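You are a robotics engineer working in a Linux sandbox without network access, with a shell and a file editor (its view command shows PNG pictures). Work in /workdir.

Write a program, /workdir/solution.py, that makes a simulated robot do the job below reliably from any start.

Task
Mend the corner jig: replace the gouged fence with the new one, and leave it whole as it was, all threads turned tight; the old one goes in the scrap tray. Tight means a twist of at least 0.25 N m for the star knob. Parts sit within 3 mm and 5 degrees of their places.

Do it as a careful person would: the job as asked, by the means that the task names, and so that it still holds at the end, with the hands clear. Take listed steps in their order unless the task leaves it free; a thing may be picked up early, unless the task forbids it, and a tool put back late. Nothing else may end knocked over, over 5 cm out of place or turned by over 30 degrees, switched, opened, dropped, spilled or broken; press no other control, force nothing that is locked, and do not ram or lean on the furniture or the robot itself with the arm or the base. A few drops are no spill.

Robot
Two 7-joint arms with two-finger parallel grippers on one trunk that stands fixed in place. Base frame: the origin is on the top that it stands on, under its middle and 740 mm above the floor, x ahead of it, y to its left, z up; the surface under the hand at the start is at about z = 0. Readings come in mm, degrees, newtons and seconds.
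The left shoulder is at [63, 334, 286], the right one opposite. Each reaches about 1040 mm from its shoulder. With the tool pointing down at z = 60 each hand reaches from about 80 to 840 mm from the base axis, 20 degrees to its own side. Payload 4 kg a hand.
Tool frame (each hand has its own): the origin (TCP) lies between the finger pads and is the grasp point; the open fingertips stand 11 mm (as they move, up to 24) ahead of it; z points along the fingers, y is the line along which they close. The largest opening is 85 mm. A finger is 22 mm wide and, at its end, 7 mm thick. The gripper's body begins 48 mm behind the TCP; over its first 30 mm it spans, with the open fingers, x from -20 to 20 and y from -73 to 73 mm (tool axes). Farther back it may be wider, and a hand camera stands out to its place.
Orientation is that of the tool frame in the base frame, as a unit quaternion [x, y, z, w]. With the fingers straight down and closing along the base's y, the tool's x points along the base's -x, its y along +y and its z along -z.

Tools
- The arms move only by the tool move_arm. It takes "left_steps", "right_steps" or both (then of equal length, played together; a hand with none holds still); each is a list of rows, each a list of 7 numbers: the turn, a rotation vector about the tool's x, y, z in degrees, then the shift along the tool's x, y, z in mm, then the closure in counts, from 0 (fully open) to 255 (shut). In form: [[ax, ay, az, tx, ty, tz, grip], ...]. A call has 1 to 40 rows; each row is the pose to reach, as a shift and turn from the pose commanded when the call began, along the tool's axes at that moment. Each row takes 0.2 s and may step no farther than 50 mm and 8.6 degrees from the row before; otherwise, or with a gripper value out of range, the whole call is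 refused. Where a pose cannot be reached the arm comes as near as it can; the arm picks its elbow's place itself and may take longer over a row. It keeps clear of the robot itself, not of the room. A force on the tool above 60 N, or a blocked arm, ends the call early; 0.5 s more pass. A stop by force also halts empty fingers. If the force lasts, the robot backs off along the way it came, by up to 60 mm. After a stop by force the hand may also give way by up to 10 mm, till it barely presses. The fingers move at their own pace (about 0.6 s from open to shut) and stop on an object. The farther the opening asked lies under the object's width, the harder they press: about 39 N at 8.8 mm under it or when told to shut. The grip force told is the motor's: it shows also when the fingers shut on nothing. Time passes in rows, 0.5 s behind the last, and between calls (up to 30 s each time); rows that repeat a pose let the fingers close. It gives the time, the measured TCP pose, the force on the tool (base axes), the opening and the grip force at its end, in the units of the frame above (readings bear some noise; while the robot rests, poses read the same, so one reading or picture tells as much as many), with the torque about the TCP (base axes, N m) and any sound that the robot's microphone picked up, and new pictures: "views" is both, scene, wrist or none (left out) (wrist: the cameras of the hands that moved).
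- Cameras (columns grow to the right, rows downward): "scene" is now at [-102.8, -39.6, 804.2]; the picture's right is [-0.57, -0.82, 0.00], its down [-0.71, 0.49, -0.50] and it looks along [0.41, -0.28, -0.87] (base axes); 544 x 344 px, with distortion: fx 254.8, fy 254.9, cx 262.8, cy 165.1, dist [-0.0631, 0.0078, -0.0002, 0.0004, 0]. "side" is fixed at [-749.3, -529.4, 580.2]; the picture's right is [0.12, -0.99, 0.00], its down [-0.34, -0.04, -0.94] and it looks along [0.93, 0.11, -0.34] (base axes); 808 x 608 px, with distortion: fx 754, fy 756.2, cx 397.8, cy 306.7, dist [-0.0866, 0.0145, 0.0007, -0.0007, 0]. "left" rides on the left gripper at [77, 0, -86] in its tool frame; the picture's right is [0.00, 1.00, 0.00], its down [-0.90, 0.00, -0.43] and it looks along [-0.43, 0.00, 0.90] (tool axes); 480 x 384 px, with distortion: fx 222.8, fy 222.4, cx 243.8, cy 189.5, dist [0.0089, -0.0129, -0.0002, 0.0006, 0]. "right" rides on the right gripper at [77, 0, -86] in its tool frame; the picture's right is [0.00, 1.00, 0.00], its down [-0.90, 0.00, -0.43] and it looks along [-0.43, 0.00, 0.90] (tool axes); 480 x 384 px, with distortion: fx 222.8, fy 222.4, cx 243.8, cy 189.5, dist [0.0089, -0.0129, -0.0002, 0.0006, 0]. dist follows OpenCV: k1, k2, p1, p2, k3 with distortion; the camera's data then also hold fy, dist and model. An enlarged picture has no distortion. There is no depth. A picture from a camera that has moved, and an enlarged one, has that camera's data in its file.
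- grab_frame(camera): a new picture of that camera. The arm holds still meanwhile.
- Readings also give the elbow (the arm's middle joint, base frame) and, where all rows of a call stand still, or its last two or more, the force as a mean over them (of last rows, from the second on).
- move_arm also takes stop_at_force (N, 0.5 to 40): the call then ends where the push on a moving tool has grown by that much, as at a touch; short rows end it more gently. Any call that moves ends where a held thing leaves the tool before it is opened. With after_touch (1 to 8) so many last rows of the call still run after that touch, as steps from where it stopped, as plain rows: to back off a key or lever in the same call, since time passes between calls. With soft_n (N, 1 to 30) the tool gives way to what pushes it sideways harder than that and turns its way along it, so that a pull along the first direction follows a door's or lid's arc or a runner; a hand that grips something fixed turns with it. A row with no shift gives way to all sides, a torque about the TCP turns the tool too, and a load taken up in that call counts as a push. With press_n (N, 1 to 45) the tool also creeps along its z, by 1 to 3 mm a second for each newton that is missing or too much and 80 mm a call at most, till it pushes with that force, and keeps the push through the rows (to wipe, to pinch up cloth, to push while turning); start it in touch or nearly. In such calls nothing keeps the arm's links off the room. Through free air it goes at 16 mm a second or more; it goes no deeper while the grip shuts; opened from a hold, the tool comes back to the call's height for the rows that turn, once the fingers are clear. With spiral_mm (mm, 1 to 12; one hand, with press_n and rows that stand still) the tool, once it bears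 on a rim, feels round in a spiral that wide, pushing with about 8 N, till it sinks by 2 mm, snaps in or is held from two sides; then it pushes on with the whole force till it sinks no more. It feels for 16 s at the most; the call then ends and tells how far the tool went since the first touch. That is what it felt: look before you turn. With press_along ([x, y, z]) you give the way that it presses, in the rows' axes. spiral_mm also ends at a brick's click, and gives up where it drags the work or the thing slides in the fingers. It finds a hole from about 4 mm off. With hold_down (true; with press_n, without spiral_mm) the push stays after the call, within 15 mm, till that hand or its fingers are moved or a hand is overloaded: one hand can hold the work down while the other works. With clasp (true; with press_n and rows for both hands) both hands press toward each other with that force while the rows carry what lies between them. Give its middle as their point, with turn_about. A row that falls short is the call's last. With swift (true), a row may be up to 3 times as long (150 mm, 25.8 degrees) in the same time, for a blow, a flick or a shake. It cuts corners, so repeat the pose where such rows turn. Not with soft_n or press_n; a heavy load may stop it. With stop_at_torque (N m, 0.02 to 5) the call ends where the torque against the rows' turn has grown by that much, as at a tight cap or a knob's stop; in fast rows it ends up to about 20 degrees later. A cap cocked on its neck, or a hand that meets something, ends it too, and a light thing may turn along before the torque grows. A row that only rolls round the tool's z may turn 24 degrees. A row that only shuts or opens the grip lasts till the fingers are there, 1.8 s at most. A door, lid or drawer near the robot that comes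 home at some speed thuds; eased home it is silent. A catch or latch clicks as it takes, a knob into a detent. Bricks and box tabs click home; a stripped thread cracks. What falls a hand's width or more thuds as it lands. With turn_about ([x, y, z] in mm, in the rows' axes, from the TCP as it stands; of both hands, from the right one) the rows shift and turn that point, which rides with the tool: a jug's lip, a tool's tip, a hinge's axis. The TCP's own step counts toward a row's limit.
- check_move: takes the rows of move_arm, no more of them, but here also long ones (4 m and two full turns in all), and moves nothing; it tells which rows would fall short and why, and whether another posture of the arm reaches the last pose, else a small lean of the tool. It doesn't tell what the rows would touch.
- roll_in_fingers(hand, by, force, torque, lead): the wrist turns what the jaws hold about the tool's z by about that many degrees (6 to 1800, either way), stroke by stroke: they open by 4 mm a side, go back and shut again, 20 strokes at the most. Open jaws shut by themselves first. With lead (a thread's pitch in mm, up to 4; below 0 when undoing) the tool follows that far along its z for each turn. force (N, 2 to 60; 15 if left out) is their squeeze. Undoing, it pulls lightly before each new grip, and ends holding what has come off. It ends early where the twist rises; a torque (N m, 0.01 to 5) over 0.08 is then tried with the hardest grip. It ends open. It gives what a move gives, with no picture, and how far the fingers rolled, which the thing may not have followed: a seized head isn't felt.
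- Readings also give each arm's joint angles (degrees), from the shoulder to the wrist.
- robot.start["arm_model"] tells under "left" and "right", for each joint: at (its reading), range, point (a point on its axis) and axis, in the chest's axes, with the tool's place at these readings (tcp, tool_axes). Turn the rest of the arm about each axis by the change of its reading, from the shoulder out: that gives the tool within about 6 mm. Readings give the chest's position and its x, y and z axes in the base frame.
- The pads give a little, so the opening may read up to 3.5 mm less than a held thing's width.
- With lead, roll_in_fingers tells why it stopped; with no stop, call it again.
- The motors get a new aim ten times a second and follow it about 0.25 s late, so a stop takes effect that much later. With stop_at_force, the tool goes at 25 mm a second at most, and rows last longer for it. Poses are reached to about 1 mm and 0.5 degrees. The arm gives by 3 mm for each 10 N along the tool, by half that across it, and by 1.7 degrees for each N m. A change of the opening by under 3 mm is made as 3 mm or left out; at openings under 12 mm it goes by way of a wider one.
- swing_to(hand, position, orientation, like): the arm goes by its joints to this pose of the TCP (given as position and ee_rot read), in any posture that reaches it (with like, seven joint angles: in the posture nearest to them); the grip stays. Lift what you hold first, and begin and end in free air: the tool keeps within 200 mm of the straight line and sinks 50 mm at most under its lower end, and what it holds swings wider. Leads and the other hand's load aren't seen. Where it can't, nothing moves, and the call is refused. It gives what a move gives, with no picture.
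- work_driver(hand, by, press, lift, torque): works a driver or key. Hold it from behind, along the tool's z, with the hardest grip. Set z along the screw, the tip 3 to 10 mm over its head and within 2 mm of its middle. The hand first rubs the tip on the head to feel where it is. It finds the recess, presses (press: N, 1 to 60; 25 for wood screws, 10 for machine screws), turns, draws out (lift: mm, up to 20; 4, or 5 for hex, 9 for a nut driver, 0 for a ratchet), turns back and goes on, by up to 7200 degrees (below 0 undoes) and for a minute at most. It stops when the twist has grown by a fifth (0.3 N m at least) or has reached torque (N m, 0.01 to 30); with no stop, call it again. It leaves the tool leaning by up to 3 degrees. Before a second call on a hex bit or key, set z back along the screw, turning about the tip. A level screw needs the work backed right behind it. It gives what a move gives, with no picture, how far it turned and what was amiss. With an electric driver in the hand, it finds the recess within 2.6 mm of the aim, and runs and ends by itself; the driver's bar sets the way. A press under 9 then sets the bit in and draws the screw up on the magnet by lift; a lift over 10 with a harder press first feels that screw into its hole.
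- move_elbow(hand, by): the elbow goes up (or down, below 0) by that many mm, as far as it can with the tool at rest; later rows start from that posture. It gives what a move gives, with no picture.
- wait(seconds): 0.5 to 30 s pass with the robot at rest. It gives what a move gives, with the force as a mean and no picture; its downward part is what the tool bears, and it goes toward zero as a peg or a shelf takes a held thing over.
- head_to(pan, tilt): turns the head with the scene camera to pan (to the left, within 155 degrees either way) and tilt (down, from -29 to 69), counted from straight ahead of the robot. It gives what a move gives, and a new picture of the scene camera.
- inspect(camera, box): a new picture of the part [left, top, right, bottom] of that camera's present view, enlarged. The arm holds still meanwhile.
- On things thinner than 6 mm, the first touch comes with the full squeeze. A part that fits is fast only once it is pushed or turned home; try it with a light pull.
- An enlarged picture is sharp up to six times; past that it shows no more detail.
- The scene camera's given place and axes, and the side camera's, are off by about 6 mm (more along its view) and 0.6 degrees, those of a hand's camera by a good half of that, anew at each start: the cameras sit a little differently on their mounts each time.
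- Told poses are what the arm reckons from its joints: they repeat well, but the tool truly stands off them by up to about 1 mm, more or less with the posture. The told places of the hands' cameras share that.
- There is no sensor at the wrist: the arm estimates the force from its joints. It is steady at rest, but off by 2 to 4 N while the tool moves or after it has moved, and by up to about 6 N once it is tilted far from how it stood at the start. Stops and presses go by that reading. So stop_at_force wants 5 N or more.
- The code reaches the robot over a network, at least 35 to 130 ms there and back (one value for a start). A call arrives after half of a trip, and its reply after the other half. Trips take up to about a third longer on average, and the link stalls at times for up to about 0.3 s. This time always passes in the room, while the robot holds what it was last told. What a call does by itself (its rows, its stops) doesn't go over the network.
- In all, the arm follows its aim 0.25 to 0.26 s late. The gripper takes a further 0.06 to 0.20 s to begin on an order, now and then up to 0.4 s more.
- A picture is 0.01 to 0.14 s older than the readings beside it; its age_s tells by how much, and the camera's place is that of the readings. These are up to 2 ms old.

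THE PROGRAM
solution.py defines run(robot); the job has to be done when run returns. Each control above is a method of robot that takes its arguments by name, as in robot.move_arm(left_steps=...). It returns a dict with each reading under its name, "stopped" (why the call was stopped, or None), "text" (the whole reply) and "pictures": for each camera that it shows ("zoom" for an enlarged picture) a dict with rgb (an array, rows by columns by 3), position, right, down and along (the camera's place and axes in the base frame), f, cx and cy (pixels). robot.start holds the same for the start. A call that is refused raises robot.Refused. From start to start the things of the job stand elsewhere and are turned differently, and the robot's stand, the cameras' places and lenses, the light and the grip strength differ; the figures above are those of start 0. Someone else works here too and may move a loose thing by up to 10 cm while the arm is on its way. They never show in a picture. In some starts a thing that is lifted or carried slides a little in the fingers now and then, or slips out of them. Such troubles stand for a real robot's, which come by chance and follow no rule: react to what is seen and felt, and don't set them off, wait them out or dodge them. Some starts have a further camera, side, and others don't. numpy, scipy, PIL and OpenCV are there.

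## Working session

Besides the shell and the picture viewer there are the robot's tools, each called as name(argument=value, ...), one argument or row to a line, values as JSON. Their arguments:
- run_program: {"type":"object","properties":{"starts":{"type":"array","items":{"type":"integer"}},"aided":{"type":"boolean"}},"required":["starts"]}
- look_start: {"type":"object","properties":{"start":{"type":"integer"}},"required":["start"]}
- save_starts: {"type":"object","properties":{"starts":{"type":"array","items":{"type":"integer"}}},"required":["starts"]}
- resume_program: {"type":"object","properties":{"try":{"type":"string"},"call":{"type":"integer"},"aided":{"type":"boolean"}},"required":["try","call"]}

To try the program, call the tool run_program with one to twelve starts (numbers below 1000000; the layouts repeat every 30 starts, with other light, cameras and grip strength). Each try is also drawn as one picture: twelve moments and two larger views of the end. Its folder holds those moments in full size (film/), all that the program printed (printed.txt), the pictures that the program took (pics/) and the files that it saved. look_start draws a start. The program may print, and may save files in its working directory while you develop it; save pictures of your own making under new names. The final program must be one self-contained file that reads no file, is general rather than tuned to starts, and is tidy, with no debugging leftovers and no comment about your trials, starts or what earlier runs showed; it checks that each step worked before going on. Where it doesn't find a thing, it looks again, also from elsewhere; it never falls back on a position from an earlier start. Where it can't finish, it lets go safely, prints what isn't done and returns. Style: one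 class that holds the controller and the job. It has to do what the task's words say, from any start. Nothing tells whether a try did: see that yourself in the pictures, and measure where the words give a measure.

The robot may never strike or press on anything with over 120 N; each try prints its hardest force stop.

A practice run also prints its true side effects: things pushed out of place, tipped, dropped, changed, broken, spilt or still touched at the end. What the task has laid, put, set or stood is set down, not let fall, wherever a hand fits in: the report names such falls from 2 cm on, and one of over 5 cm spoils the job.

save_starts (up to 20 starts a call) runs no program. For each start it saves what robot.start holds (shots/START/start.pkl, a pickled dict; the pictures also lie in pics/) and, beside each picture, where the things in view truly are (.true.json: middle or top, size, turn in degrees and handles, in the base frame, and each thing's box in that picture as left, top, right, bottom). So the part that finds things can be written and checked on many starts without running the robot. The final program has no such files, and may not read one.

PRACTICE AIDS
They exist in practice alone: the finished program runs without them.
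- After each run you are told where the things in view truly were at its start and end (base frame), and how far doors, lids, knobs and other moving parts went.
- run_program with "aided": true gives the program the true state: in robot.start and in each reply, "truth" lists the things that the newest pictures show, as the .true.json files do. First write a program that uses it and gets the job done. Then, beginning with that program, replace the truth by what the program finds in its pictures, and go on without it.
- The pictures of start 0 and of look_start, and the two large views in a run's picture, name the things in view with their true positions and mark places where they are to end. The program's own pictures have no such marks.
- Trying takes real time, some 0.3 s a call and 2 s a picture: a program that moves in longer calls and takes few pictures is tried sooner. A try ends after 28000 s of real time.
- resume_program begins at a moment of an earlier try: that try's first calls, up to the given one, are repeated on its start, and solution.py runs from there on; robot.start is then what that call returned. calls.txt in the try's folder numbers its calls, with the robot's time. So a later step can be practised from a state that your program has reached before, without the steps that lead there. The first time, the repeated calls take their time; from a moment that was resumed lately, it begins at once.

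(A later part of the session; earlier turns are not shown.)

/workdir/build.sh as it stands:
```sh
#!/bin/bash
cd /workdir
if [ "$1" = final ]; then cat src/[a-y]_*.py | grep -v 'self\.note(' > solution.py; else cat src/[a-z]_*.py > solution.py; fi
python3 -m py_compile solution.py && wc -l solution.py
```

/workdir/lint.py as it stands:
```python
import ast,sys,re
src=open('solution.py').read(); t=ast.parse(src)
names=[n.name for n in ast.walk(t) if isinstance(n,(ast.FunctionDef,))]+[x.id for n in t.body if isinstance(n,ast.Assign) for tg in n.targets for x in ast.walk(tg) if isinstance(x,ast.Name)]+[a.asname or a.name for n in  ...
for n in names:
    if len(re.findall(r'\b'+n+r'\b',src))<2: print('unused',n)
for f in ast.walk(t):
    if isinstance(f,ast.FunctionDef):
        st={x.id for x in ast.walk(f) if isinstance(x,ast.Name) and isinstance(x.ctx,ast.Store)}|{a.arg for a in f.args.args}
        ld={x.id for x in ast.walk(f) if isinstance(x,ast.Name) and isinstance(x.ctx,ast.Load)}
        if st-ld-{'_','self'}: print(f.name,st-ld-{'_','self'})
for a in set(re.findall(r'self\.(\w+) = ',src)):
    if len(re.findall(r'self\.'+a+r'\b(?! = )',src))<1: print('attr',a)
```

```bash
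cd /workdir && ./build.sh final && python3 lint.py; awk 'length>120' solution.py; wc -l solution.py; sed -n 1,330p solution.py
```

```text
1262 solution.py
unused __init__
1262 solution.py
"""Replace the gouged fence of the corner jig, using the right arm and its wrist camera.

Lengths are in mm and angles in degrees; poses are 4x4 matrices in the base frame. The fence
and the clamp bar are described in the plate's axes, with z = 0 at their own underside.
"""
from contextlib import suppress

import cv2
import numpy as np
from numpy.linalg import inv, norm
from scipy import ndimage
from scipy.optimize import least_squares
from scipy.spatial import ConvexHull
from scipy.spatial.transform import Rotation

# The jig, in the axes of its plate.
STUDS = [(45, 58), (-88, -30)]
STUD_TOP = 52
PLATE_TOP = 17
STAR_UNDERSIDE = 17
GRID = np.array([(u, v, PLATE_TOP) for u in range(-40, 86, 25) for v in range(-65, 11, 25)], float)
LOBES = np.radians(np.arange(0, 360, 7.5))

# Shapes: boxes fill a thing's footprint, and outline and holes make the rim of its top face.
# Seeing: tint is its colour, turns are tried for a start, sure is the share of the rim that has to be found.
# Handling: width lies between the pads, grip is the usual place of the TCP, seat its height in the jig.
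PLATE = dict(height=PLATE_TOP, boxes=[(-120, -85, 120, 85)])
TRAY = dict(height=35, boxes=[(-122.5, -100, 122.5, 100)], holes=[], tint='yellow', turns=[0], sure=0.5,
            outline=[(-121, -98.5), (121, -98.5), (121, 98.5), (-121, 98.5)])
TRAY_WALLS = dict(height=35, boxes=[(-123, -100, -113, 100), (113, -100, 123, 100),
                                    (-123, -100, 123, -90), (-123, 90, 123, 100)])
FENCE = dict(height=18, boxes=[(-100, 30, 85, 70), (-100, -65, -60, 70)], holes=STUDS, tint='wood',
             outline=[(-100, 70), (-100, -65), (-60, -65), (-60, 30), (85, 30), (85, 70)],
             turns=[0], sure=0.5, width=40, grip=(-35, 50, 28), seat=17)
BAR = dict(height=10, boxes=[(-100, 46, 62, 70), (-100, -47, -76, 70)], holes=STUDS, tint='red',
           outline=[(-100, 70), (-100, -47), (-76, -47), (-76, 46), (62, 46), (62, 70)],
           turns=[0], sure=0.5, width=24, grip=(-40, 58, 26.5), seat=35)
KNOB = dict(height=28, boxes=[(-19, -18, 19, 18)], holes=[], tint='black',
            outline=(17.8 + 2.2 * np.cos(6 * LOBES))[:, None] * np.c_[np.cos(LOBES), np.sin(LOBES)],
            turns=[0, 15, 30, 45], sure=0.66, width=35, grip=(0, 0, 37), seat=45)
PARTS = {'plate': PLATE, 'tray': TRAY, 'old fence': FENCE, 'new fence': FENCE, 'clamp bar': BAR,
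         'far knob': KNOB, 'near knob': KNOB}
BENCH = np.array([[0, 0, 1.0, 0]])  # as a solid
LEAFLET = np.array([(u, v, z) for u in (-210, 210) for v, z in ((-96, 0), (50, 265), (96, 0))], float)

CARRY_HEIGHT = 44           # of a load's underside
OVER_STUDS = STUD_TOP + 23
SAG = 12                    # allowed for a load that slides down in the fingers
FINGER_ROOM = 15            # opening beyond a thing's width
STROKE = 120                # turn of a knob with one grip
THREAD = 1940               # turn of a knob from the stud's tip down to the bar
TIGHT = 0.55                # N m
KNOB_PARKING = [(230, -135, 0), (175, -135, 0), (100, -60, PLATE_TOP), (100, 5, PLATE_TOP)]
LOOKOUTS = [(250, -150), (550, -600), (200, 50), (250, -550)]  # spread over the bench within reach

# How far a fit may shift and turn a thing, along and about three axes.
LEVEL = np.array([20, 20, 0.01, 0.005, 0.005, 10])
LOOSE = np.array([20, 20, 20, 10, 10, 10])
BETWEEN_PADS = np.array([8, 0.5, 8, 0.3, 8, 0.3])

# The right arm.
SHOULDER = np.array([60.0, -330.0, 286.0])
UPPER_ARM, FOREARM, WRIST_BEHIND = 421, 314, 309.5
FULL_OPEN = 85.3


def pose(x=0.0, y=0.0, z=0.0, yaw=0.0):
    c, s = np.cos(np.radians(yaw)), np.sin(np.radians(yaw))
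    return np.array([[c, -s, 0, x], [s, c, 0, y], [0, 0, 1, z], [0, 0, 0, 1]], float)


def motion(shift=(0, 0, 0), turn=(0, 0, 0)):
    frame = pose(*shift)
    frame[:3, :3] = Rotation.from_rotvec(turn, degrees=True).as_matrix()
    return frame


def camera_pose(picture):
    frame = pose(*picture['position'])
    axes = np.column_stack([picture[key] for key in ('right', 'down', 'along')])
    frame[:3, :3] = Rotation.from_matrix(axes).as_matrix()
    return frame


def hand_pose(x, y, z, heading, lean=0.0):
    """Fingers down, the camera looking toward the heading; the fingers lean that way too."""
    return pose(x, y, z, heading) @ motion(turn=(0, 180 - lean, 0))


def raised(frame, by):
    return pose(z=by) @ frame


def apply(frame, points):
    return np.asarray(points, float) @ frame[:3, :3].T + frame[:3, 3]


def turn_of(frame):
    return Rotation.from_matrix(frame[:3, :3]).as_rotvec(degrees=True)


def yaw_of(frame):
    return np.degrees(np.arctan2(-frame[0, 1], frame[1, 1]))


def levelled(frame, z):
    return pose(frame[0, 3], frame[1, 3], z, yaw_of(frame))


def wrap(angle, period=360):
    return (angle + period / 2) % period - period / 2


def ramp(values, low, high):
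    return np.clip((values - low) / (high - low), 0, 1)


def lattice(low, high, spacing=1e9):
    """Points that fill a box; its corners only, unless a spacing is given."""
    axes = [np.linspace(a, b, int(np.ceil(abs(b - a) / spacing)) + 1) for a, b in zip(low, high)]
    return np.stack(np.meshgrid(*axes), -1).reshape(-1, 3)


def blocks(part, spacing=1e9):
    return [lattice((u0, v0, 0), (u1, v1, part['height']), spacing) for u0, v0, u1, v1 in part['boxes']]


def solid(points):
    """The bounding planes of the points' convex hull."""
    return np.unique(ConvexHull(points).equations.round(5), axis=0)


def hand_blocks(opening, spacing=1e9):
    """Fingers, links, palm, camera and wrist as point sets in the tool frame."""
    tip = np.interp(opening, [22, 35, 55, 70, 85], [24.5, 23.7, 20.5, 16.5, 11])
    half = opening / 2
    finger = [lattice((-11, half, tip - 20), (11, half + 8, tip), spacing / 2),
              lattice((-11, half, tip - 42), (11, half + 14, tip - 20), spacing / 2),
              lattice((-14, half - 2, tip - 62), (14, half + 24, tip - 42), spacing),
              lattice((-20, half * 0.55 + 4, -85), (20, max(half + 32, 62), tip - 60), spacing)]
    return finger + [points * (1, -1, 1) for points in finger] + [
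        lattice((-38, -40, -140), (38, 40, -61), spacing * 1.5),
        lattice((55, -20, -125), (100, 20, -75), spacing),
        lattice((-45, -45, -170), (75, 45, -140), spacing * 1.5),
        lattice((-45, -45, -350), (45, 45, -170), spacing * 2.5)]


def robot_solids():
    """The right arm's pedestal, and the head's mast with its foot."""
    circle = np.c_[np.cos(LOBES), np.sin(LOBES), 0 * LOBES][::4]
    return [solid(np.r_[50 * circle + (60, -330, 0), 50 * circle + (60, -330, 350)]),
            solid(lattice((-110, -35, 0), (75, 35, 100))),
            solid(np.r_[35 * circle + (0, 0, 100), 35 * circle + (-160, 0, 800)])]


def wrist_of(tool):
    """From the shoulder to the wrist."""
    return apply(tool, (0, 0, -WRIST_BEHIND)) - SHOULDER


def stoop_of(tool):
    """How far the upper arm leans forward; leaning back, the shoulder may wind round to its stop."""
    wrist = wrist_of(tool)
    spread = (UPPER_ARM ** 2 + wrist @ wrist - FOREARM ** 2) / (2 * UPPER_ARM * norm(wrist))
    return np.degrees(np.arccos(wrist[2] / norm(wrist)) - np.arccos(min(spread, 1)))


def twist_of(tool):
    """About how far the wrist is rolled from the middle of its range."""
    x, y, _ = wrist_of(tool)
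    return wrap(yaw_of(tool) - np.degrees(np.arctan2(y, x)) - 180)


def rim_points(part):
    """Points along the top face's edges and holes, with the level normals that leave the face."""
    corners = np.asarray(part['outline'], float)
    points, normals = [], []
    for a, b in zip(corners, np.roll(corners, -1, 0)):
        length = norm(b - a)
        way = (b - a) / length
        for s in np.arange(6, length - 5, 2.5) if length > 12 else [length / 2]:
            points.append(a + s * way)
            normals.append((way[1], -way[0]))
    for centre in part['holes']:
        for way in np.c_[np.cos(LOBES), np.sin(LOBES)][::2]:
            points.append(centre + 4.1 * way)
            normals.append(-way)
    count = len(points)
    return np.c_[points, np.full(count, part['height'])], np.c_[normals, np.zeros(count)]


class JigMender:
    """Controller and job. A step raises InterruptedError to be taken up again, RuntimeError to give up."""

    def __init__(self, robot):
        self.robot = robot
        self.state = robot.start
        self.opening = FULL_OPEN
        self.camera_mount = inv(self.tool()) @ camera_pose(robot.start['pictures']['right'])
        self.mount_fix = np.eye(4)
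        self.bench_tone = np.zeros(2)
        self.map_xy = np.stack(np.meshgrid(np.arange(-60, 900, 3.0), np.arange(-880, 200, 3.0)), -1)
        self.bench = None
        self.leaflet = None
        self.at = {}            # the poses of things, by name
        self.held = None        # the name of what the fingers hold
        self.grasp = None       # its pose in the tool frame as it was taken
        self.in_hand = None     # the same as last seen
        self.laid = None        # the name of what was last set down, until the next thing is taken
        self.blocked = False    # whether the fingers met something on their last way down
        self.lost = None        # the name of a thing that has to be looked for
        self.wound = {'far knob': THREAD, 'near knob': THREAD}
        self.chance = np.random.default_rng(0)

    def tool(self, hand='right'):
        frame = pose(*self.state[hand + '_position'])
        frame[:3, :3] = Rotation.from_quat(self.state[hand + '_ee_rot']).as_matrix()
        return frame

    def width(self):
        return self.state['right_gripper_width']

    # ---------------------------------------------------------------- pictures

    def capture(self):
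        """A wrist picture with its camera, its colour ratios and the pixels that the hand leaves clear."""
        picture = self.robot.grab_frame(camera='right')['pictures']['right']
        told = camera_pose(picture)
        rgb = np.asarray(picture['rgb'], np.float32)
        soft = cv2.GaussianBlur(rgb, (0, 0), 0.8)
        logs = np.log(soft + 4) - np.log(1 - (soft / 260) ** 6) / 6  # the second term undoes the highlights' roll-off
        view = dict(told=told, eye=told @ self.mount_fix, rgb=rgb, light=logs[..., 1],
                    chroma=logs[..., :2] - logs[..., 1:], dist=picture['dist'],
                    focal=np.array([picture['f'], picture['fy']]),
                    centre=np.array([picture['cx'], picture['cy']]) - 0.5, clear=1)
        return self.covered(view, self.tool(), hand_blocks(self.width(), 10)[:9])

    def covered(self, view, frame, shapes):
        """The view without the pixels behind these point sets, which are given in this frame."""
        clear = np.ones(view['light'].shape, np.uint8)
        for points in shapes:
            pixels = self.project(view, apply(frame, points))
            pixels = pixels[pixels[:, 0] > -1e4]
            if len(pixels) > 2:
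                cv2.fillConvexPoly(clear, cv2.convexHull(pixels.astype(np.int32)), 0)
        return dict(view, clear=view['clear'] * cv2.erode(clear, np.ones((7, 7)), borderValue=0).astype(np.float32))

    def tool_in(self, view):
        """The tool's pose as the picture has it."""
        return view['eye'] @ inv(self.camera_mount @ self.mount_fix)

    @staticmethod
    def project(view, points, eye=None):
        """Pixels of base-frame points; far outside the picture for points outside the lens's field."""
        local = apply(inv(view['eye'] if eye is None else eye), points)
        depth = np.maximum(local[..., 2], 1e-3)
        x, y = local[..., 0] / depth, local[..., 1] / depth
        k1, k2, p1, p2, _ = view['dist']
        r2 = x * x + y * y
        gain = 1 + r2 * (k1 + k2 * r2)
        bent = np.stack([x * gain + 2 * p1 * x * y + p2 * (r2 + 2 * x * x),
                         y * gain + 2 * p2 * x * y + p1 * (r2 + 2 * y * y)], -1)
        return np.where((r2 < 3.5)[..., None], bent * view['focal'] + view['centre'], -2e4)

    @staticmethod
    def sample(image, pixels):
        pixels = pixels.astype(np.float32)
        return cv2.remap(image.astype(np.float32), pixels[..., 0], pixels[..., 1], cv2.INTER_LINEAR)

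    def tint(self, view, name):
        """How well each pixel has the named colour, from 0 to 1, judged against the bench."""
        red, yellow = np.moveaxis(view['chroma'] - self.bench_tone, -1, 0)
        light = view['light'] - np.percentile(view['light'][view['clear'] > 0], 65)
        if name == 'red':
            return ramp(red, 0.55, 0.95)
        if name == 'yellow':
            return ramp(yellow, 0.55, 0.8) * ramp(red, 0.8, 0.6)
        if name == 'wood':
            return ramp(yellow, 0.09, 0.18) * ramp(yellow, 0.6, 0.44) * ramp(red, 0.75, 0.55) * ramp(light, -1.3, -0.9)
        if name == 'black':
            return ramp(light, -0.35, -0.75) * ramp(red, 0.5, 0.3)
        if name == 'paper':
            return ramp(red, 0.015, 0.04) * ramp(yellow, -0.05, -0.01) * ramp(yellow, 0.9, 0.7)
        return ramp(abs(red), 0.05, 0.025) * ramp(abs(yellow), 0.14, 0.08) * ramp(light, -1.0, -0.7)

    def learn_bench_tone(self, views):
        """The bench is the commonest colour; taking it as the reference removes the camera's cast."""
        tones = np.concatenate([cv2.blur(view['chroma'], (7, 7))[view['clear'] > 0] for view in views])
        counts, reds, yellows = np.histogram2d(*tones.T, bins=100, range=[(-0.5, 0.5)] * 2)
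        i, j = np.unravel_index(ndimage.gaussian_filter(counts, 1.5).argmax(), counts.shape)
        self.bench_tone = np.array([reds[i], yellows[j]]) + 0.005

    def tint_map(self, views, name, z):
        """The colour on a level plane, seen from above: 1 there, -1 not there, 0 not seen."""
        points = np.dstack([self.map_xy, np.full(self.map_xy.shape[:2], z)])
        total, weight = 0, 0
        for view in views:
            pixels = self.project(view, points)
            seen = self.sample(view['clear'], pixels)
            if self.leaflet is not None:
                seen *= ~self.behind_leaflet(view['eye'][:3, 3], points)
            total += seen * (2 * self.sample(self.tint(view, name), pixels) - 1)
            weight += seen
        return (total / np.maximum(weight, 1)).astype(np.float32)

    def behind_leaflet(self, eye, points):
        enter, leave = np.zeros(points.shape[:-1]), np.ones(points.shape[:-1])
        for plane in solid(apply(self.leaflet, LEAFLET)):
            rate = (points - eye) @ plane[:3] + 1e-9
            crossing = (5 - plane[3] - eye @ plane[:3]) / rate
            enter = np.where(rate < 0, np.maximum(enter, crossing), enter)
            leave = np.where(rate > 0, np.minimum(leave, crossing), leave)
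        return enter < leave

    # ---------------------------------------------------------------- finding things

    @staticmethod
    def outside(boxes, frame, xy):
        """How far points on the bench lie outside a footprint; below zero inside it."""
        u, v = np.moveaxis((xy - frame[:2, 3]) @ frame[:2, :2], -1, 0)
        return np.min([np.max([u0 - u, u - u1, v0 - v, v - v1], 0) for u0, v0, u1, v1 in boxes], 0)

    def stencil(self, boxes, yaw):
        half = int(np.hypot(*np.abs(boxes).reshape(-1, 2).max(0)) / 3) + 8
        offsets = np.arange(-half, half + 1) * 3.0
        return self.outside(boxes, pose(yaw=yaw), np.stack(np.meshgrid(offsets, offsets), -1))

    def match_footprint(self, evidence, boxes, yaws, ignore=()):
        """For each turn, the score (1 at best) and place of a footprint on a tint map; the best first."""
        matches = []
```

```bash
cd /workdir && sed -n 330,790p solution.py
```

```text
        matches = []
        for yaw in yaws:
            inside = self.stencil(boxes, yaw) < -1
            ring = abs(self.stencil([*boxes, *ignore], yaw) - 8) < 6
            if ignore:
                ring &= self.stencil(boxes, yaw) < 14
            kernel = (0.6 * inside / inside.sum() - 0.4 * ring / ring.sum()).astype(np.float32)
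            _, score, _, (i, j) = cv2.minMaxLoc(cv2.filter2D(evidence, -1, kernel, borderType=cv2.BORDER_CONSTANT))
            matches.append((score, pose(*self.map_xy[j, i], 0, yaw)))
        return sorted(matches, key=lambda match: -match[0])

    def find_leaflet(self, views):
        """The standing leaflet, by the outline of its sloping face, or None."""
        matches = self.match_footprint(self.tint_map(views, 'paper', 0), [(-210, -96, 210, -56)],
                                       range(-180, 180, 4), ignore=[(-210, -56, 210, -30)])
        slope = LEAFLET[1] - LEAFLET[0]
        up = slope / norm(slope)
        bottom = np.linspace((-200, -96, 0), (200, -96, 0), 40)
        side = np.linspace(10, norm(slope) - 10, 20)[:, None] * up
        border = np.r_[bottom, LEAFLET[0] + side, LEAFLET[3] + side]
        inward = np.repeat([up, (1, 0, 0), (-1, 0, 0)], [40, 20, 20], 0)
        pairs = np.stack([border + 7 * inward, border - 7 * inward])
        papers = [cv2.GaussianBlur(self.tint(view, 'paper'), (0, 0), 2) for view in views]

        def contrast(frame):
            total = 0
            for view, paper in zip(views, papers):
                pixels = self.project(view, apply(frame, pairs))
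                paper_in, paper_out = self.sample(paper, pixels)
                total += (paper_in - paper_out) @ self.sample(view['clear'], pixels).min(0)
            return total

        best = max((guess @ pose(u) for _, guess in matches[:12] for u in range(-120, 121, 6)), key=contrast)
        for size in np.geomspace(16, 2, 20):
            tries = self.chance.normal(size=(25, 3)) * (size, size / 2, size / 6)
            best = max([best] + [best @ pose(u, v, 0, yaw) for u, v, yaw in tries], key=contrast)
        return best if contrast(best) > 40 else None

    def edge_marks(self, view, part, frame, reach):
        """Where the picture shows the part's rim: model points, found pixels and directions across."""
        points, normals = rim_points(part)
        if part is KNOB:  # its sides look like its top, so its outline is taken: the upper or the lower rim
            sight = apply(inv(frame), view['eye'][:3, 3]) - points
            points[((sight * normals).sum(1) > 0) == (sight[:, 2] > 0), 2] = STAR_UNDERSIDE
        world, outward = apply(frame, points), normals @ frame[:3, :3].T
        pixels = self.project(view, world)
        along = self.project(view, world + np.cross(frame[:3, 2], outward)) - pixels
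        across = along[:, ::-1] * (1, -1) / (norm(along, axis=1, keepdims=True) + 1e-9)
        scale = ((self.project(view, world + outward) - pixels) * across).sum(1)
        across *= np.sign(scale)[:, None]
        wall = ((self.project(view, world - part['height'] * frame[:3, 2]) - pixels) * across).sum(1)
        limit = np.clip(reach * abs(scale), 2, 30)
        steps = np.arange(-limit.max() - 4, limit.max() + 4.1, 0.5)
        lines = pixels[:, None] + steps[:, None] * across[:, None]
        slope = norm(ndimage.gaussian_filter1d(self.sample(view['rgb'], lines), 2, axis=1, order=1), axis=2)
        colour = self.sample(self.tint(view, part['tint']), lines)
        drop = np.roll(colour, 5, 1) - np.roll(colour, -5, 1)
        if part is KNOB:  # it is glossy, and may look lighter than what lies behind it
            drop, wall = np.maximum(drop, 0.31), 0 * wall
        peak = (slope >= np.roll(slope, 1, 1)) & (slope >= np.roll(slope, -1, 1))
        usable = peak & (drop > 0.3) & (abs(steps) <= limit[:, None]) & (self.sample(view['clear'], lines) > 0.99)
        score = np.where(usable, slope * drop, 0)
        best = score.argmax(1).clip(1, len(steps) - 2)
        row = np.arange(len(points))
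        before, middle, after = (slope[row, best + k] for k in (-1, 0, 1))
        offset = steps[best] + 0.25 * (before - after) / np.minimum(before - 2 * middle + after, -1e-6)
        shown = (wall < 0.5) & (self.sample(view['clear'], pixels[None])[0] > 0.99)
        found = shown & (score[row, best] > 0.5)
        return points[found], (pixels + offset[:, None] * across)[found], across[found], shown.sum()

    def fit_outline(self, views, part, guess, spread, reach=10, axes=np.eye(3)):
        """Refine a part's pose on edges within reach, by six spreads (shifts, turns) in these of its axes.

        Gives the pose and the share of the rim in view that lies on an edge of the picture.
        """
        pivot = pose(*rim_points(part)[0].mean(0))
        pivot[:3, :3] = axes
        change = np.zeros(6)

        def moved(change):
            return guess @ pivot @ motion(change[:3], change[3:]) @ inv(pivot)

        def misses(change):
            frame = moved(change)
            return np.concatenate([((self.project(view, apply(frame, points)) - pixels) * across).sum(1)
                                   for view, (points, pixels, across, _) in zip(views, marks)])

        for reach in np.geomspace(reach, 1.5, int(reach / 4) + 2):
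            marks = [self.edge_marks(view, part, moved(change), reach) for view in views]
            weights = np.ones(sum(len(mark[0]) for mark in marks))
            for _ in range(4):
                change = least_squares(lambda c: np.r_[weights * misses(c), c / spread], change, method='lm').x
                weights = 1 / np.hypot(1, misses(change) / (0.3 * reach))
        shown = sum(mark[3] for mark in marks)
        return moved(change), (abs(misses(change)) < 1.2).sum() / max(shown, 20)

    def grid_marks(self, view, guess):
        """The plate's holes in a picture, as plate points and pixels; the guess settles which is which."""
        offsets = np.arange(-210, 210, 0.7)
        uv = np.stack(np.meshgrid(offsets, offsets), -1)
        pixels = self.project(view, apply(guess, np.dstack([uv, np.full(uv.shape[:2], PLATE_TOP)])))
        grey = cv2.GaussianBlur(self.sample(view['rgb'][..., 1], pixels), (0, 0), 1)
        clear = self.sample(view['clear'], pixels)
        dip = 1 - cv2.GaussianBlur(grey, (0, 0), 1.5) / (cv2.GaussianBlur(grey, (0, 0), 6) + 1)
        x, y = np.meshgrid(np.arange(-9, 10), np.arange(-9, 10))
        radius = np.hypot(x, y)
        ring, disc = abs(radius - 8.3) < 0.7, radius < 7.5
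        dots = []
        for j, i in np.argwhere((dip > 0.12) & (dip == cv2.dilate(dip, np.ones((11, 11))))):
            window = np.s_[j - 9:j + 10, i - 9:i + 10]
            patch = grey[window]
            if patch.shape != radius.shape or clear[window].min() < 0.99:
                continue
            ground = np.median(patch[ring])
            if patch[ring].min() > 0.72 * ground > patch[9, 9] * 1.1:
                ink = disc * np.maximum(0.8 * ground + 0.2 * patch[9, 9] - patch, 0)
                dots.append(uv[j, i] + 0.7 * np.array([(ink * x).sum(), (ink * y).sum()]) / ink.sum())
        dots = np.reshape(dots, (-1, 2))
        links = (dots[:, None] - dots).reshape(-1, 2) @ (1, 1j)
        links = links[abs(abs(links) - 25) < 2.5]
        if len(links) < 8:
            return GRID[:0], dots[:0]
        square = dots @ pose(yaw=np.degrees(np.angle((links ** 4).sum())) / 4)[:2, :2]
        phase = np.angle(np.exp(2j * np.pi / 25 * (square - GRID[0, :2])).sum(0)) * 25 / (2 * np.pi)
        shifts = phase + 25 * lattice((-5, -5, 0), (5, 5, 0), 1)[:, :2]
        matches = norm(square[:, None] - shifts[:, None, None] - GRID[:, :2], axis=3) < 4
        distance = norm(shifts, axis=1)
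        dot, hole = np.nonzero(matches[np.argmax(matches.sum((1, 2)) + 2.5 * (distance < 8) - distance / 500)])
        return GRID[hole], self.project(view, apply(guess, np.c_[dots[dot], np.full(len(dot), PLATE_TOP)]))

    def fit_grid(self, views, guess, calibrate=False):
        """The plate's pose by its holes, or None. Each view may carry a small pose error of the arm,
        which is taken out of it; with calibrate, the camera's seat on the hand is found as well."""
        sightings = [(view, *self.grid_marks(view, guess)) for view in views]
        sightings = [sighting for sighting in sightings if len(sighting[1]) >= 8]
        if len(sightings) < (3 if calibrate else 1):
            return None
        seat_spread = np.repeat([3.5, 0.35], 3) if calibrate else np.full(6, 1e-4)
        spread = np.r_[[100, 100, 30], seat_spread, np.tile(np.repeat([0.4, 0.06], 3), len(sightings))]

        def unpack(scaled):
            change = scaled * spread
            fix = self.mount_fix @ motion(change[3:6], change[6:9])
            eyes = [view['told'] @ fix @ motion(error[:3], error[3:])
                    for (view, _, _), error in zip(sightings, change[9:].reshape(-1, 6))]
            return guess @ pose(change[0], change[1], 0, change[2]), fix, eyes

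        def misses(scaled):
            plate, _, eyes = unpack(scaled)
            return np.concatenate([(self.project(view, apply(plate, holes), eye) - pixels).ravel()
                                   for (view, holes, pixels), eye in zip(sightings, eyes)])

        scaled = np.zeros(len(spread))
        weights = 1.0
        for _ in range(3):
            scaled = least_squares(lambda s: np.r_[weights * misses(s) / 0.2, s], scaled, method='lm').x
            weights = 1 / np.hypot(1, misses(scaled) / 0.4)
        if np.median(abs(misses(scaled))) > 0.5:
            return None
        plate, self.mount_fix, eyes = unpack(scaled)
        for (view, _, _), eye in zip(sightings, eyes):
            view['eye'] = eye
        return plate

    # ---------------------------------------------------------------- moving

    def send(self, steps, **options):
        """Play poses given relative to the tool's present aim. Gives the reason for a stop, or None."""
        closure = int(np.clip(round(255 * (1 - self.opening / FULL_OPEN)), 0, 255))
        rows = [[*turn_of(step).tolist(), *step[:3, 3].tolist(), closure] for step in steps]
        self.state = self.robot.move_arm(right_steps=rows, **options)
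        self.check_hold()
        return self.state['stopped']

    def check_hold(self):
        if self.held and self.width() < PARTS[self.held]['width'] - 7:
            self.lose(self.let_go(), 'slipped out of the fingers')

    def let_go(self):
        name, self.held = self.held, None
        self.at[name] = self.tool() @ self.in_hand
        return name

    def set_opening(self, opening):
        self.opening = opening
        self.send([np.eye(4)])

    def follow(self, frames, **options):
        for first in range(0, len(frames), 20):
            back, batch = inv(self.tool()), frames[first:first + 20]
            stopped = self.send([back @ frame for frame in batch], **options)
            miss = inv(batch[-1]) @ self.tool()
            if stopped or norm(miss[:3, 3]) > 8 or norm(turn_of(miss)) > 1.5:
                return stopped or 'out of reach'
        return None

    def straight(self, goal, **options):
        start = self.tool()
        step = inv(start) @ goal
        count = int(max(norm(step[:3, 3]) / 20, norm(turn_of(step)) / 7)) + 1
        return self.follow([start @ motion(step[:3, 3] * k / count, turn_of(step) * k / count)
                            for k in range(1, count + 1)], **options)

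    def rise(self, by, **options):
        return self.straight(raised(self.tool(), by), **options)

    def twist(self):
        joint = self.state['right_joint angles'][6]
        return joint + wrap(twist_of(self.tool()) - joint)

    def turn_hand(self, by, lift=0.0, **options):
        """Roll the hand, anticlockwise from above, and draw it back along its axis."""
        count = int(abs(by) / 16) + 1
        steps = [pose(z=-lift * k / count, yaw=-by * k / count) for k in range(1, count + 1)]
        return self.send(steps + steps[-1:], **options)

    def settle(self, goal, points, tolerance):
        """Bring points that ride with the tool onto their goal. The arm ignores tiny moves and lands a
        little differently each time, so it comes in afresh until its readings are close enough."""
        aim = self.tool()
        for count in range(20):
            miss = apply(self.tool(), points) - apply(goal, points)
            if norm(miss[:, :2], axis=1).max() < tolerance + 0.02 * count and abs(miss[:, 2]).max() < 1.5:
                return
            step = inv(aim) @ goal
            if self.send([step @ motion((0, 0, -2.5), (0, 0, 1.5)), step, step, step]):
                break
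            error = inv(goal) @ self.tool()
            aim = goal @ motion(error[:3, 3] / (count + 2), turn_of(error) / (count + 2))
        raise InterruptedError('the hand did not come to its place')

    def obstacles(self, leave_out=()):
        solids = robot_solids() + [solid(apply(self.tool('left'), lattice((-90, -115, -400), (140, 115, 50))))]
        if self.leaflet is not None:
            solids.append(solid(apply(self.leaflet, LEAFLET)) - (0, 0, 0, 6))
        for name, frame in self.at.items():
            if name not in (self.held, self.lost, *leave_out):
                solids += [solid(apply(frame, block)) for block in blocks(PARTS[name])]
                if name == 'plate':
                    solids += [solid(apply(frame, lattice((u - 5, v - 5, 0), (u + 5, v + 5, STUD_TOP))))
                               for u, v in STUDS]
        return solids

    def load_blocks(self):
        return [apply(self.in_hand, block) for block in blocks(PARTS[self.held], 10)] if self.held else []

    def hand_points(self):
        """The hand with its load, which may slide down in the fingers on the way."""
        load = [points + (0, 0, sag) for points in self.load_blocks() for sag in (0, SAG)]
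        return np.concatenate(hand_blocks(max(self.width(), self.opening), 18) + load)

    @staticmethod
    def gaps(points, solids):
        return np.array([(points @ planes[:, :3].T + planes[:, 3]).max(1).min() for planes in solids])

    def clearance(self, points, solids):
        return self.gaps(points, solids).min()

    @staticmethod
    def in_reach(tool, nearest=252, twist=150):
        return nearest < norm(wrist_of(tool)) < 705 and abs(twist_of(tool)) < twist

    def arc(self, start, goal, spacing):
        """Poses from start to goal, swinging round the pedestal and keeping the wrist off its stop."""
        offsets = [complex(*(frame[:2, 3] - SHOULDER[:2])) for frame in (start, goal)]
        swing = np.angle(offsets[1] / offsets[0])
        spin = twist_of(goal) - twist_of(start) + np.degrees(swing)
        spin += wrap(yaw_of(goal) - yaw_of(start) - spin)
        lean = turn_of(pose(yaw=-spin) @ goal @ inv(start))
        length = norm(goal[:3, 3] - start[:3, 3]) * 1.2
        count = int(max(length / spacing, np.hypot(spin, norm(lean)) / 7)) + 1
        frames = []
        for share in np.arange(1, count + 1) / count:
            frame = pose(yaw=share * spin) @ motion(turn=share * lean) @ start
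            spot = offsets[0] * (1 + share * (abs(offsets[1] / offsets[0]) - 1)) * np.exp(1j * share * swing)
            frame[:3, 3] = (SHOULDER[0] + spot.real, SHOULDER[1] + spot.imag,
                            start[2, 3] + share * (goal[2, 3] - start[2, 3]))
            frames.append(frame)
        return frames

    def route(self, goal):
        """Corner poses of a free way from here to the goal: direct, else over things, else round them."""
        start = self.tool()
        points, solids = self.hand_points(), self.obstacles() + [BENCH]
        room = np.minimum(*(self.gaps(apply(end, points), solids) - 1 for end in (start, goal)))
        nearest = min(250, *(norm(wrist_of(end)) - 2 for end in (start, goal)))
        stoop = min(4, *(stoop_of(end) - 3 for end in (start, goal)))

        def free(*corners):
            frames = [frame for a, b in zip(corners, corners[1:]) for frame in self.arc(a, b, 12)]
            return all(norm(wrist_of(frame)) > nearest and stoop_of(frame) > stoop
                       and all(self.gaps(apply(frame, points), solids) > np.minimum(room, margin))
                       for frame in frames[::-4] + frames)

        def at_height(frame, z):
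            return raised(frame, z - frame[2, 3])

        def extend(ways, via):
            nearby = sorted(ways, key=lambda way: norm(way[-1][:3, 3] - via[:3, 3]) + 60 * len(way))
            way = next((way + [via] for way in nearby[:4] if free(way[-1], via)), None)
            ways += [way] if way else []
            return way

        heights = max(start[2, 3], goal[2, 3]) + np.array([0, 15, 30, 50, 75, 120, 190, 270])
        middle = self.arc(start, goal, 20)
        for margin in (10, 3):
            for corners in [[]] + [[at_height(start, z), at_height(goal, z)] for z in heights[:5]]:
                if free(start, *corners, goal):
                    return [start, *corners, goal]
            trees = [[[end]] + [[end, at_height(end, z)] for z in heights if free(end, at_height(end, z))]
                     for end in (start, goal)]
            for size in np.geomspace(15, 150, 300):
                x, y, z, turn = self.chance.normal(0, size, 4)
                via = at_height(middle[self.chance.integers(len(middle))], heights[0] + abs(z))
                via = pose(x, y) @ via @ pose(yaw=turn / 2)
                if self.in_reach(via):
                    out, back = (extend(ways, via) for ways in trees)
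                    if out and back:
                        return out + back[-2::-1]
        raise InterruptedError('there is no free way for the hand')

    def travel(self, goal):
        if abs(self.twist()) > 165:
            self.turn_hand(np.clip(self.twist(), -150, 150) - self.twist())
        corners = self.route(goal)
        frames = [frame for a, b in zip(corners, corners[1:]) for frame in self.arc(a, b, 30) + [b]]
        stopped = self.follow(frames)
        if stopped:
            self.rise(25, stop_at_force=14)
            raise InterruptedError(f'the hand did not arrive ({stopped})')

    def stow_left_arm(self):
        """Draw the idle hand up and in; it tips outward on the way, so that its wrist stays within range."""
        step = inv(self.tool('left')) @ motion((218, 179, 610), (-15.5, -15.5, 0)) @ hand_pose(0, 0, 0, 0)
        rows = np.linspace(0, 1, 25)[1:, None] * np.r_[turn_of(step), step[:3, 3], 0]
        self.state = self.robot.move_arm(left_steps=rows.tolist())
        if self.state['stopped']:
            raise RuntimeError('the left arm could not be moved out of the way')

    def look_at(self, spot, height, heading, aside=0):
        """A picture of a spot, as nearly as can be from this height, heading and distance beside it."""
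        points, solids = self.hand_points(), self.obstacles()
        changes = lattice((0, 0, -180), (240, 200, 165), 15)
        for lift, back, turn in changes[np.argsort(abs(changes) @ (3, 1, 0.7))]:
            frame = pose(spot[0], spot[1], height + lift, heading + turn) @ hand_pose(77 - aside - back, 0, 0, 0)
            if (aside + back < height + lift and self.in_reach(frame) and stoop_of(frame) > 7
                    and self.clearance(apply(frame, points), solids) > 12):
                self.travel(frame)
                return self.covered(self.capture(), self.tool(), self.load_blocks())
        raise InterruptedError('there is no place to look from')

    # ---------------------------------------------------------------- keeping track of things

    def seat(self, name):
        """Where a part belongs on the plate."""
        u, v = STUDS[name == 'near knob'] if PARTS[name] is KNOB else (0, 0)
        return self.at['plate'] @ pose(u, v, PARTS[name]['seat'])

    def middle(self, name):
        return apply(self.at[name], rim_points(PARTS[name])[0].mean(0))

    def stud_gaps(self, part, frame):
        """From the holes of a part in this pose to the studs that stand in them."""
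        holes = apply(frame, [(u, v, 0) for u, v in part['holes'] or [(0, 0)]])
        gaps = (apply(self.at['plate'], [(u, v, 0) for u, v in STUDS])[:, None] - holes).reshape(-1, 3)[:, :2]
        return gaps[norm(gaps, axis=1) < 6]

    def survey(self):
        """Find the leaflet, the jig, the tray, the new fence and the bare bench."""
        self.rise(max(0, 330 - self.tool()[2, 3]))
        views = []
        for stations in ([(-35, 430), (-5, 400), (25, 340), (55, 290)], [(40, 450), (5, 520), (-30, 550), (-65, 400)]):
            for bearing, radius in stations:
                self.travel(pose(*SHOULDER[:2], 330, bearing) @ hand_pose(radius, 0, 0, 90))
                views.append(self.capture())
            self.learn_bench_tone(views)
            self.leaflet = None
            self.leaflet = self.find_leaflet(views)
            found = [self.spot(name, views, z) for name, z in (('clamp bar', 35), ('tray', 0), ('new fence', 0))]
            if all(found) and self.leaflet is not None:
                break
        if not all(found):
            raise RuntimeError('the jig, the tray or the new fence is not to be seen')
        under_fence = self.outside(FENCE['boxes'], self.at['new fence'], self.map_xy) < 20
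        self.bench = ndimage.median_filter((self.tint_map(views, 'bench', 0) > 0) | under_fence, 5)
        self.at['plate'] = levelled(self.at['clamp bar'], 0)
        for name in ('old fence', 'far knob', 'near knob'):
            self.at[name] = self.seat(name)

    def calibrate(self):
        """Measure the plate's pose and the camera's seat on the hand together, from several sides."""
        views = []
        for u, v, z, heading in [(70, -20, 125, 95), (0, -40, 110, 180), (70, -50, 190, 260), (30, -20, 115, 325),
                                 (-30, -30, 190, 200)]:
            self.travel(self.at['plate'] @ hand_pose(u, v, z, heading))
            views.append(self.capture())
        plate = self.fit_grid(views, self.at['plate'], calibrate=True)
        if plate is None:
            self.find_plate()
            raise InterruptedError('the holes of the plate were not seen')
        self.move_plate(plate)
        for name in ('clamp bar', 'old fence', 'far knob', 'near knob'):
            self.at[name] = self.seat(name)

    def move_plate(self, plate):
        """Note the plate's new pose; what lies on it has gone along."""
        old = self.at['plate']
        for name in self.at:
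            if self.outside(PLATE['boxes'], old, self.at[name][:2, 3]) < 0 and self.at[name][2, 3] > 10:
                self.at[name] = plate @ inv(old) @ self.at[name]
        self.at['plate'] = plate

    def track_plate(self, view):
        """Follow the small shifts of the loose plate. Tells whether the picture showed it."""
        plate = self.fit_grid([view], self.at['plate'])
        if plate is None or abs(apply(plate, GRID) - apply(self.at['plate'], GRID)).max() > 8:
            return False
        self.move_plate(plate)
        return True

    def find_plate(self):
        for height, heading in ((125, 180), (125, 260), (240, 180), (240, 260), (240, 100)):
            guess = self.at['plate']
            view = self.look_at(apply(guess, (30, -30, 0)), height, yaw_of(guess) + heading, aside=40)
            plate = self.fit_grid([view], guess)
            if plate is not None:
                self.move_plate(plate)
                return
        raise RuntimeError('the plate is not to be seen')

    def confirm(self, name, views, spread=LEVEL):
        """Refine a thing's pose if the pictures show it about where it is thought to be."""
        part = PARTS[name]
        fits = [self.fit_outline(views, part, self.at[name] @ pose(yaw=turn), spread, 6 if part is KNOB else 10)
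                for turn in part['turns']]
        frame, share = max(fits, key=lambda fit: fit[1])
        if share > part['sure']:
            self.at[name] = frame
        return share > part['sure']

    def guess(self, name, views, z):
        """The score and pose of the best match for a thing that lies about level at this height."""
        part = PARTS[name]
        evidence = self.tint_map(views, part['tint'], z + part['height'] - 2)
        for other, frame in self.at.items():
            if other != name and PARTS[other].get('tint') == part['tint'] and abs(frame[2, 3] - z) < 60:
                evidence[self.outside(PARTS[other]['boxes'], frame, self.map_xy) < 3] = -1
        turns = [0] if part is KNOB else range(-90, 90, 5) if part is TRAY else range(-180, 180, 5)
        score, frame = self.match_footprint(evidence, part['boxes'], turns)[0]
        return score, raised(frame, z)

    def spot(self, name, views, z):
        score, frame = self.guess(name, views, z)
        if score > 0.4:
            self.at[name] = frame
            self.confirm(name, views)
        return score > 0.4

    def spot_fallen(self, name, views):
        """Search the pictures for a thing that may lie on the bench, on something else or aslant."""
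        part = PARTS[name]
```

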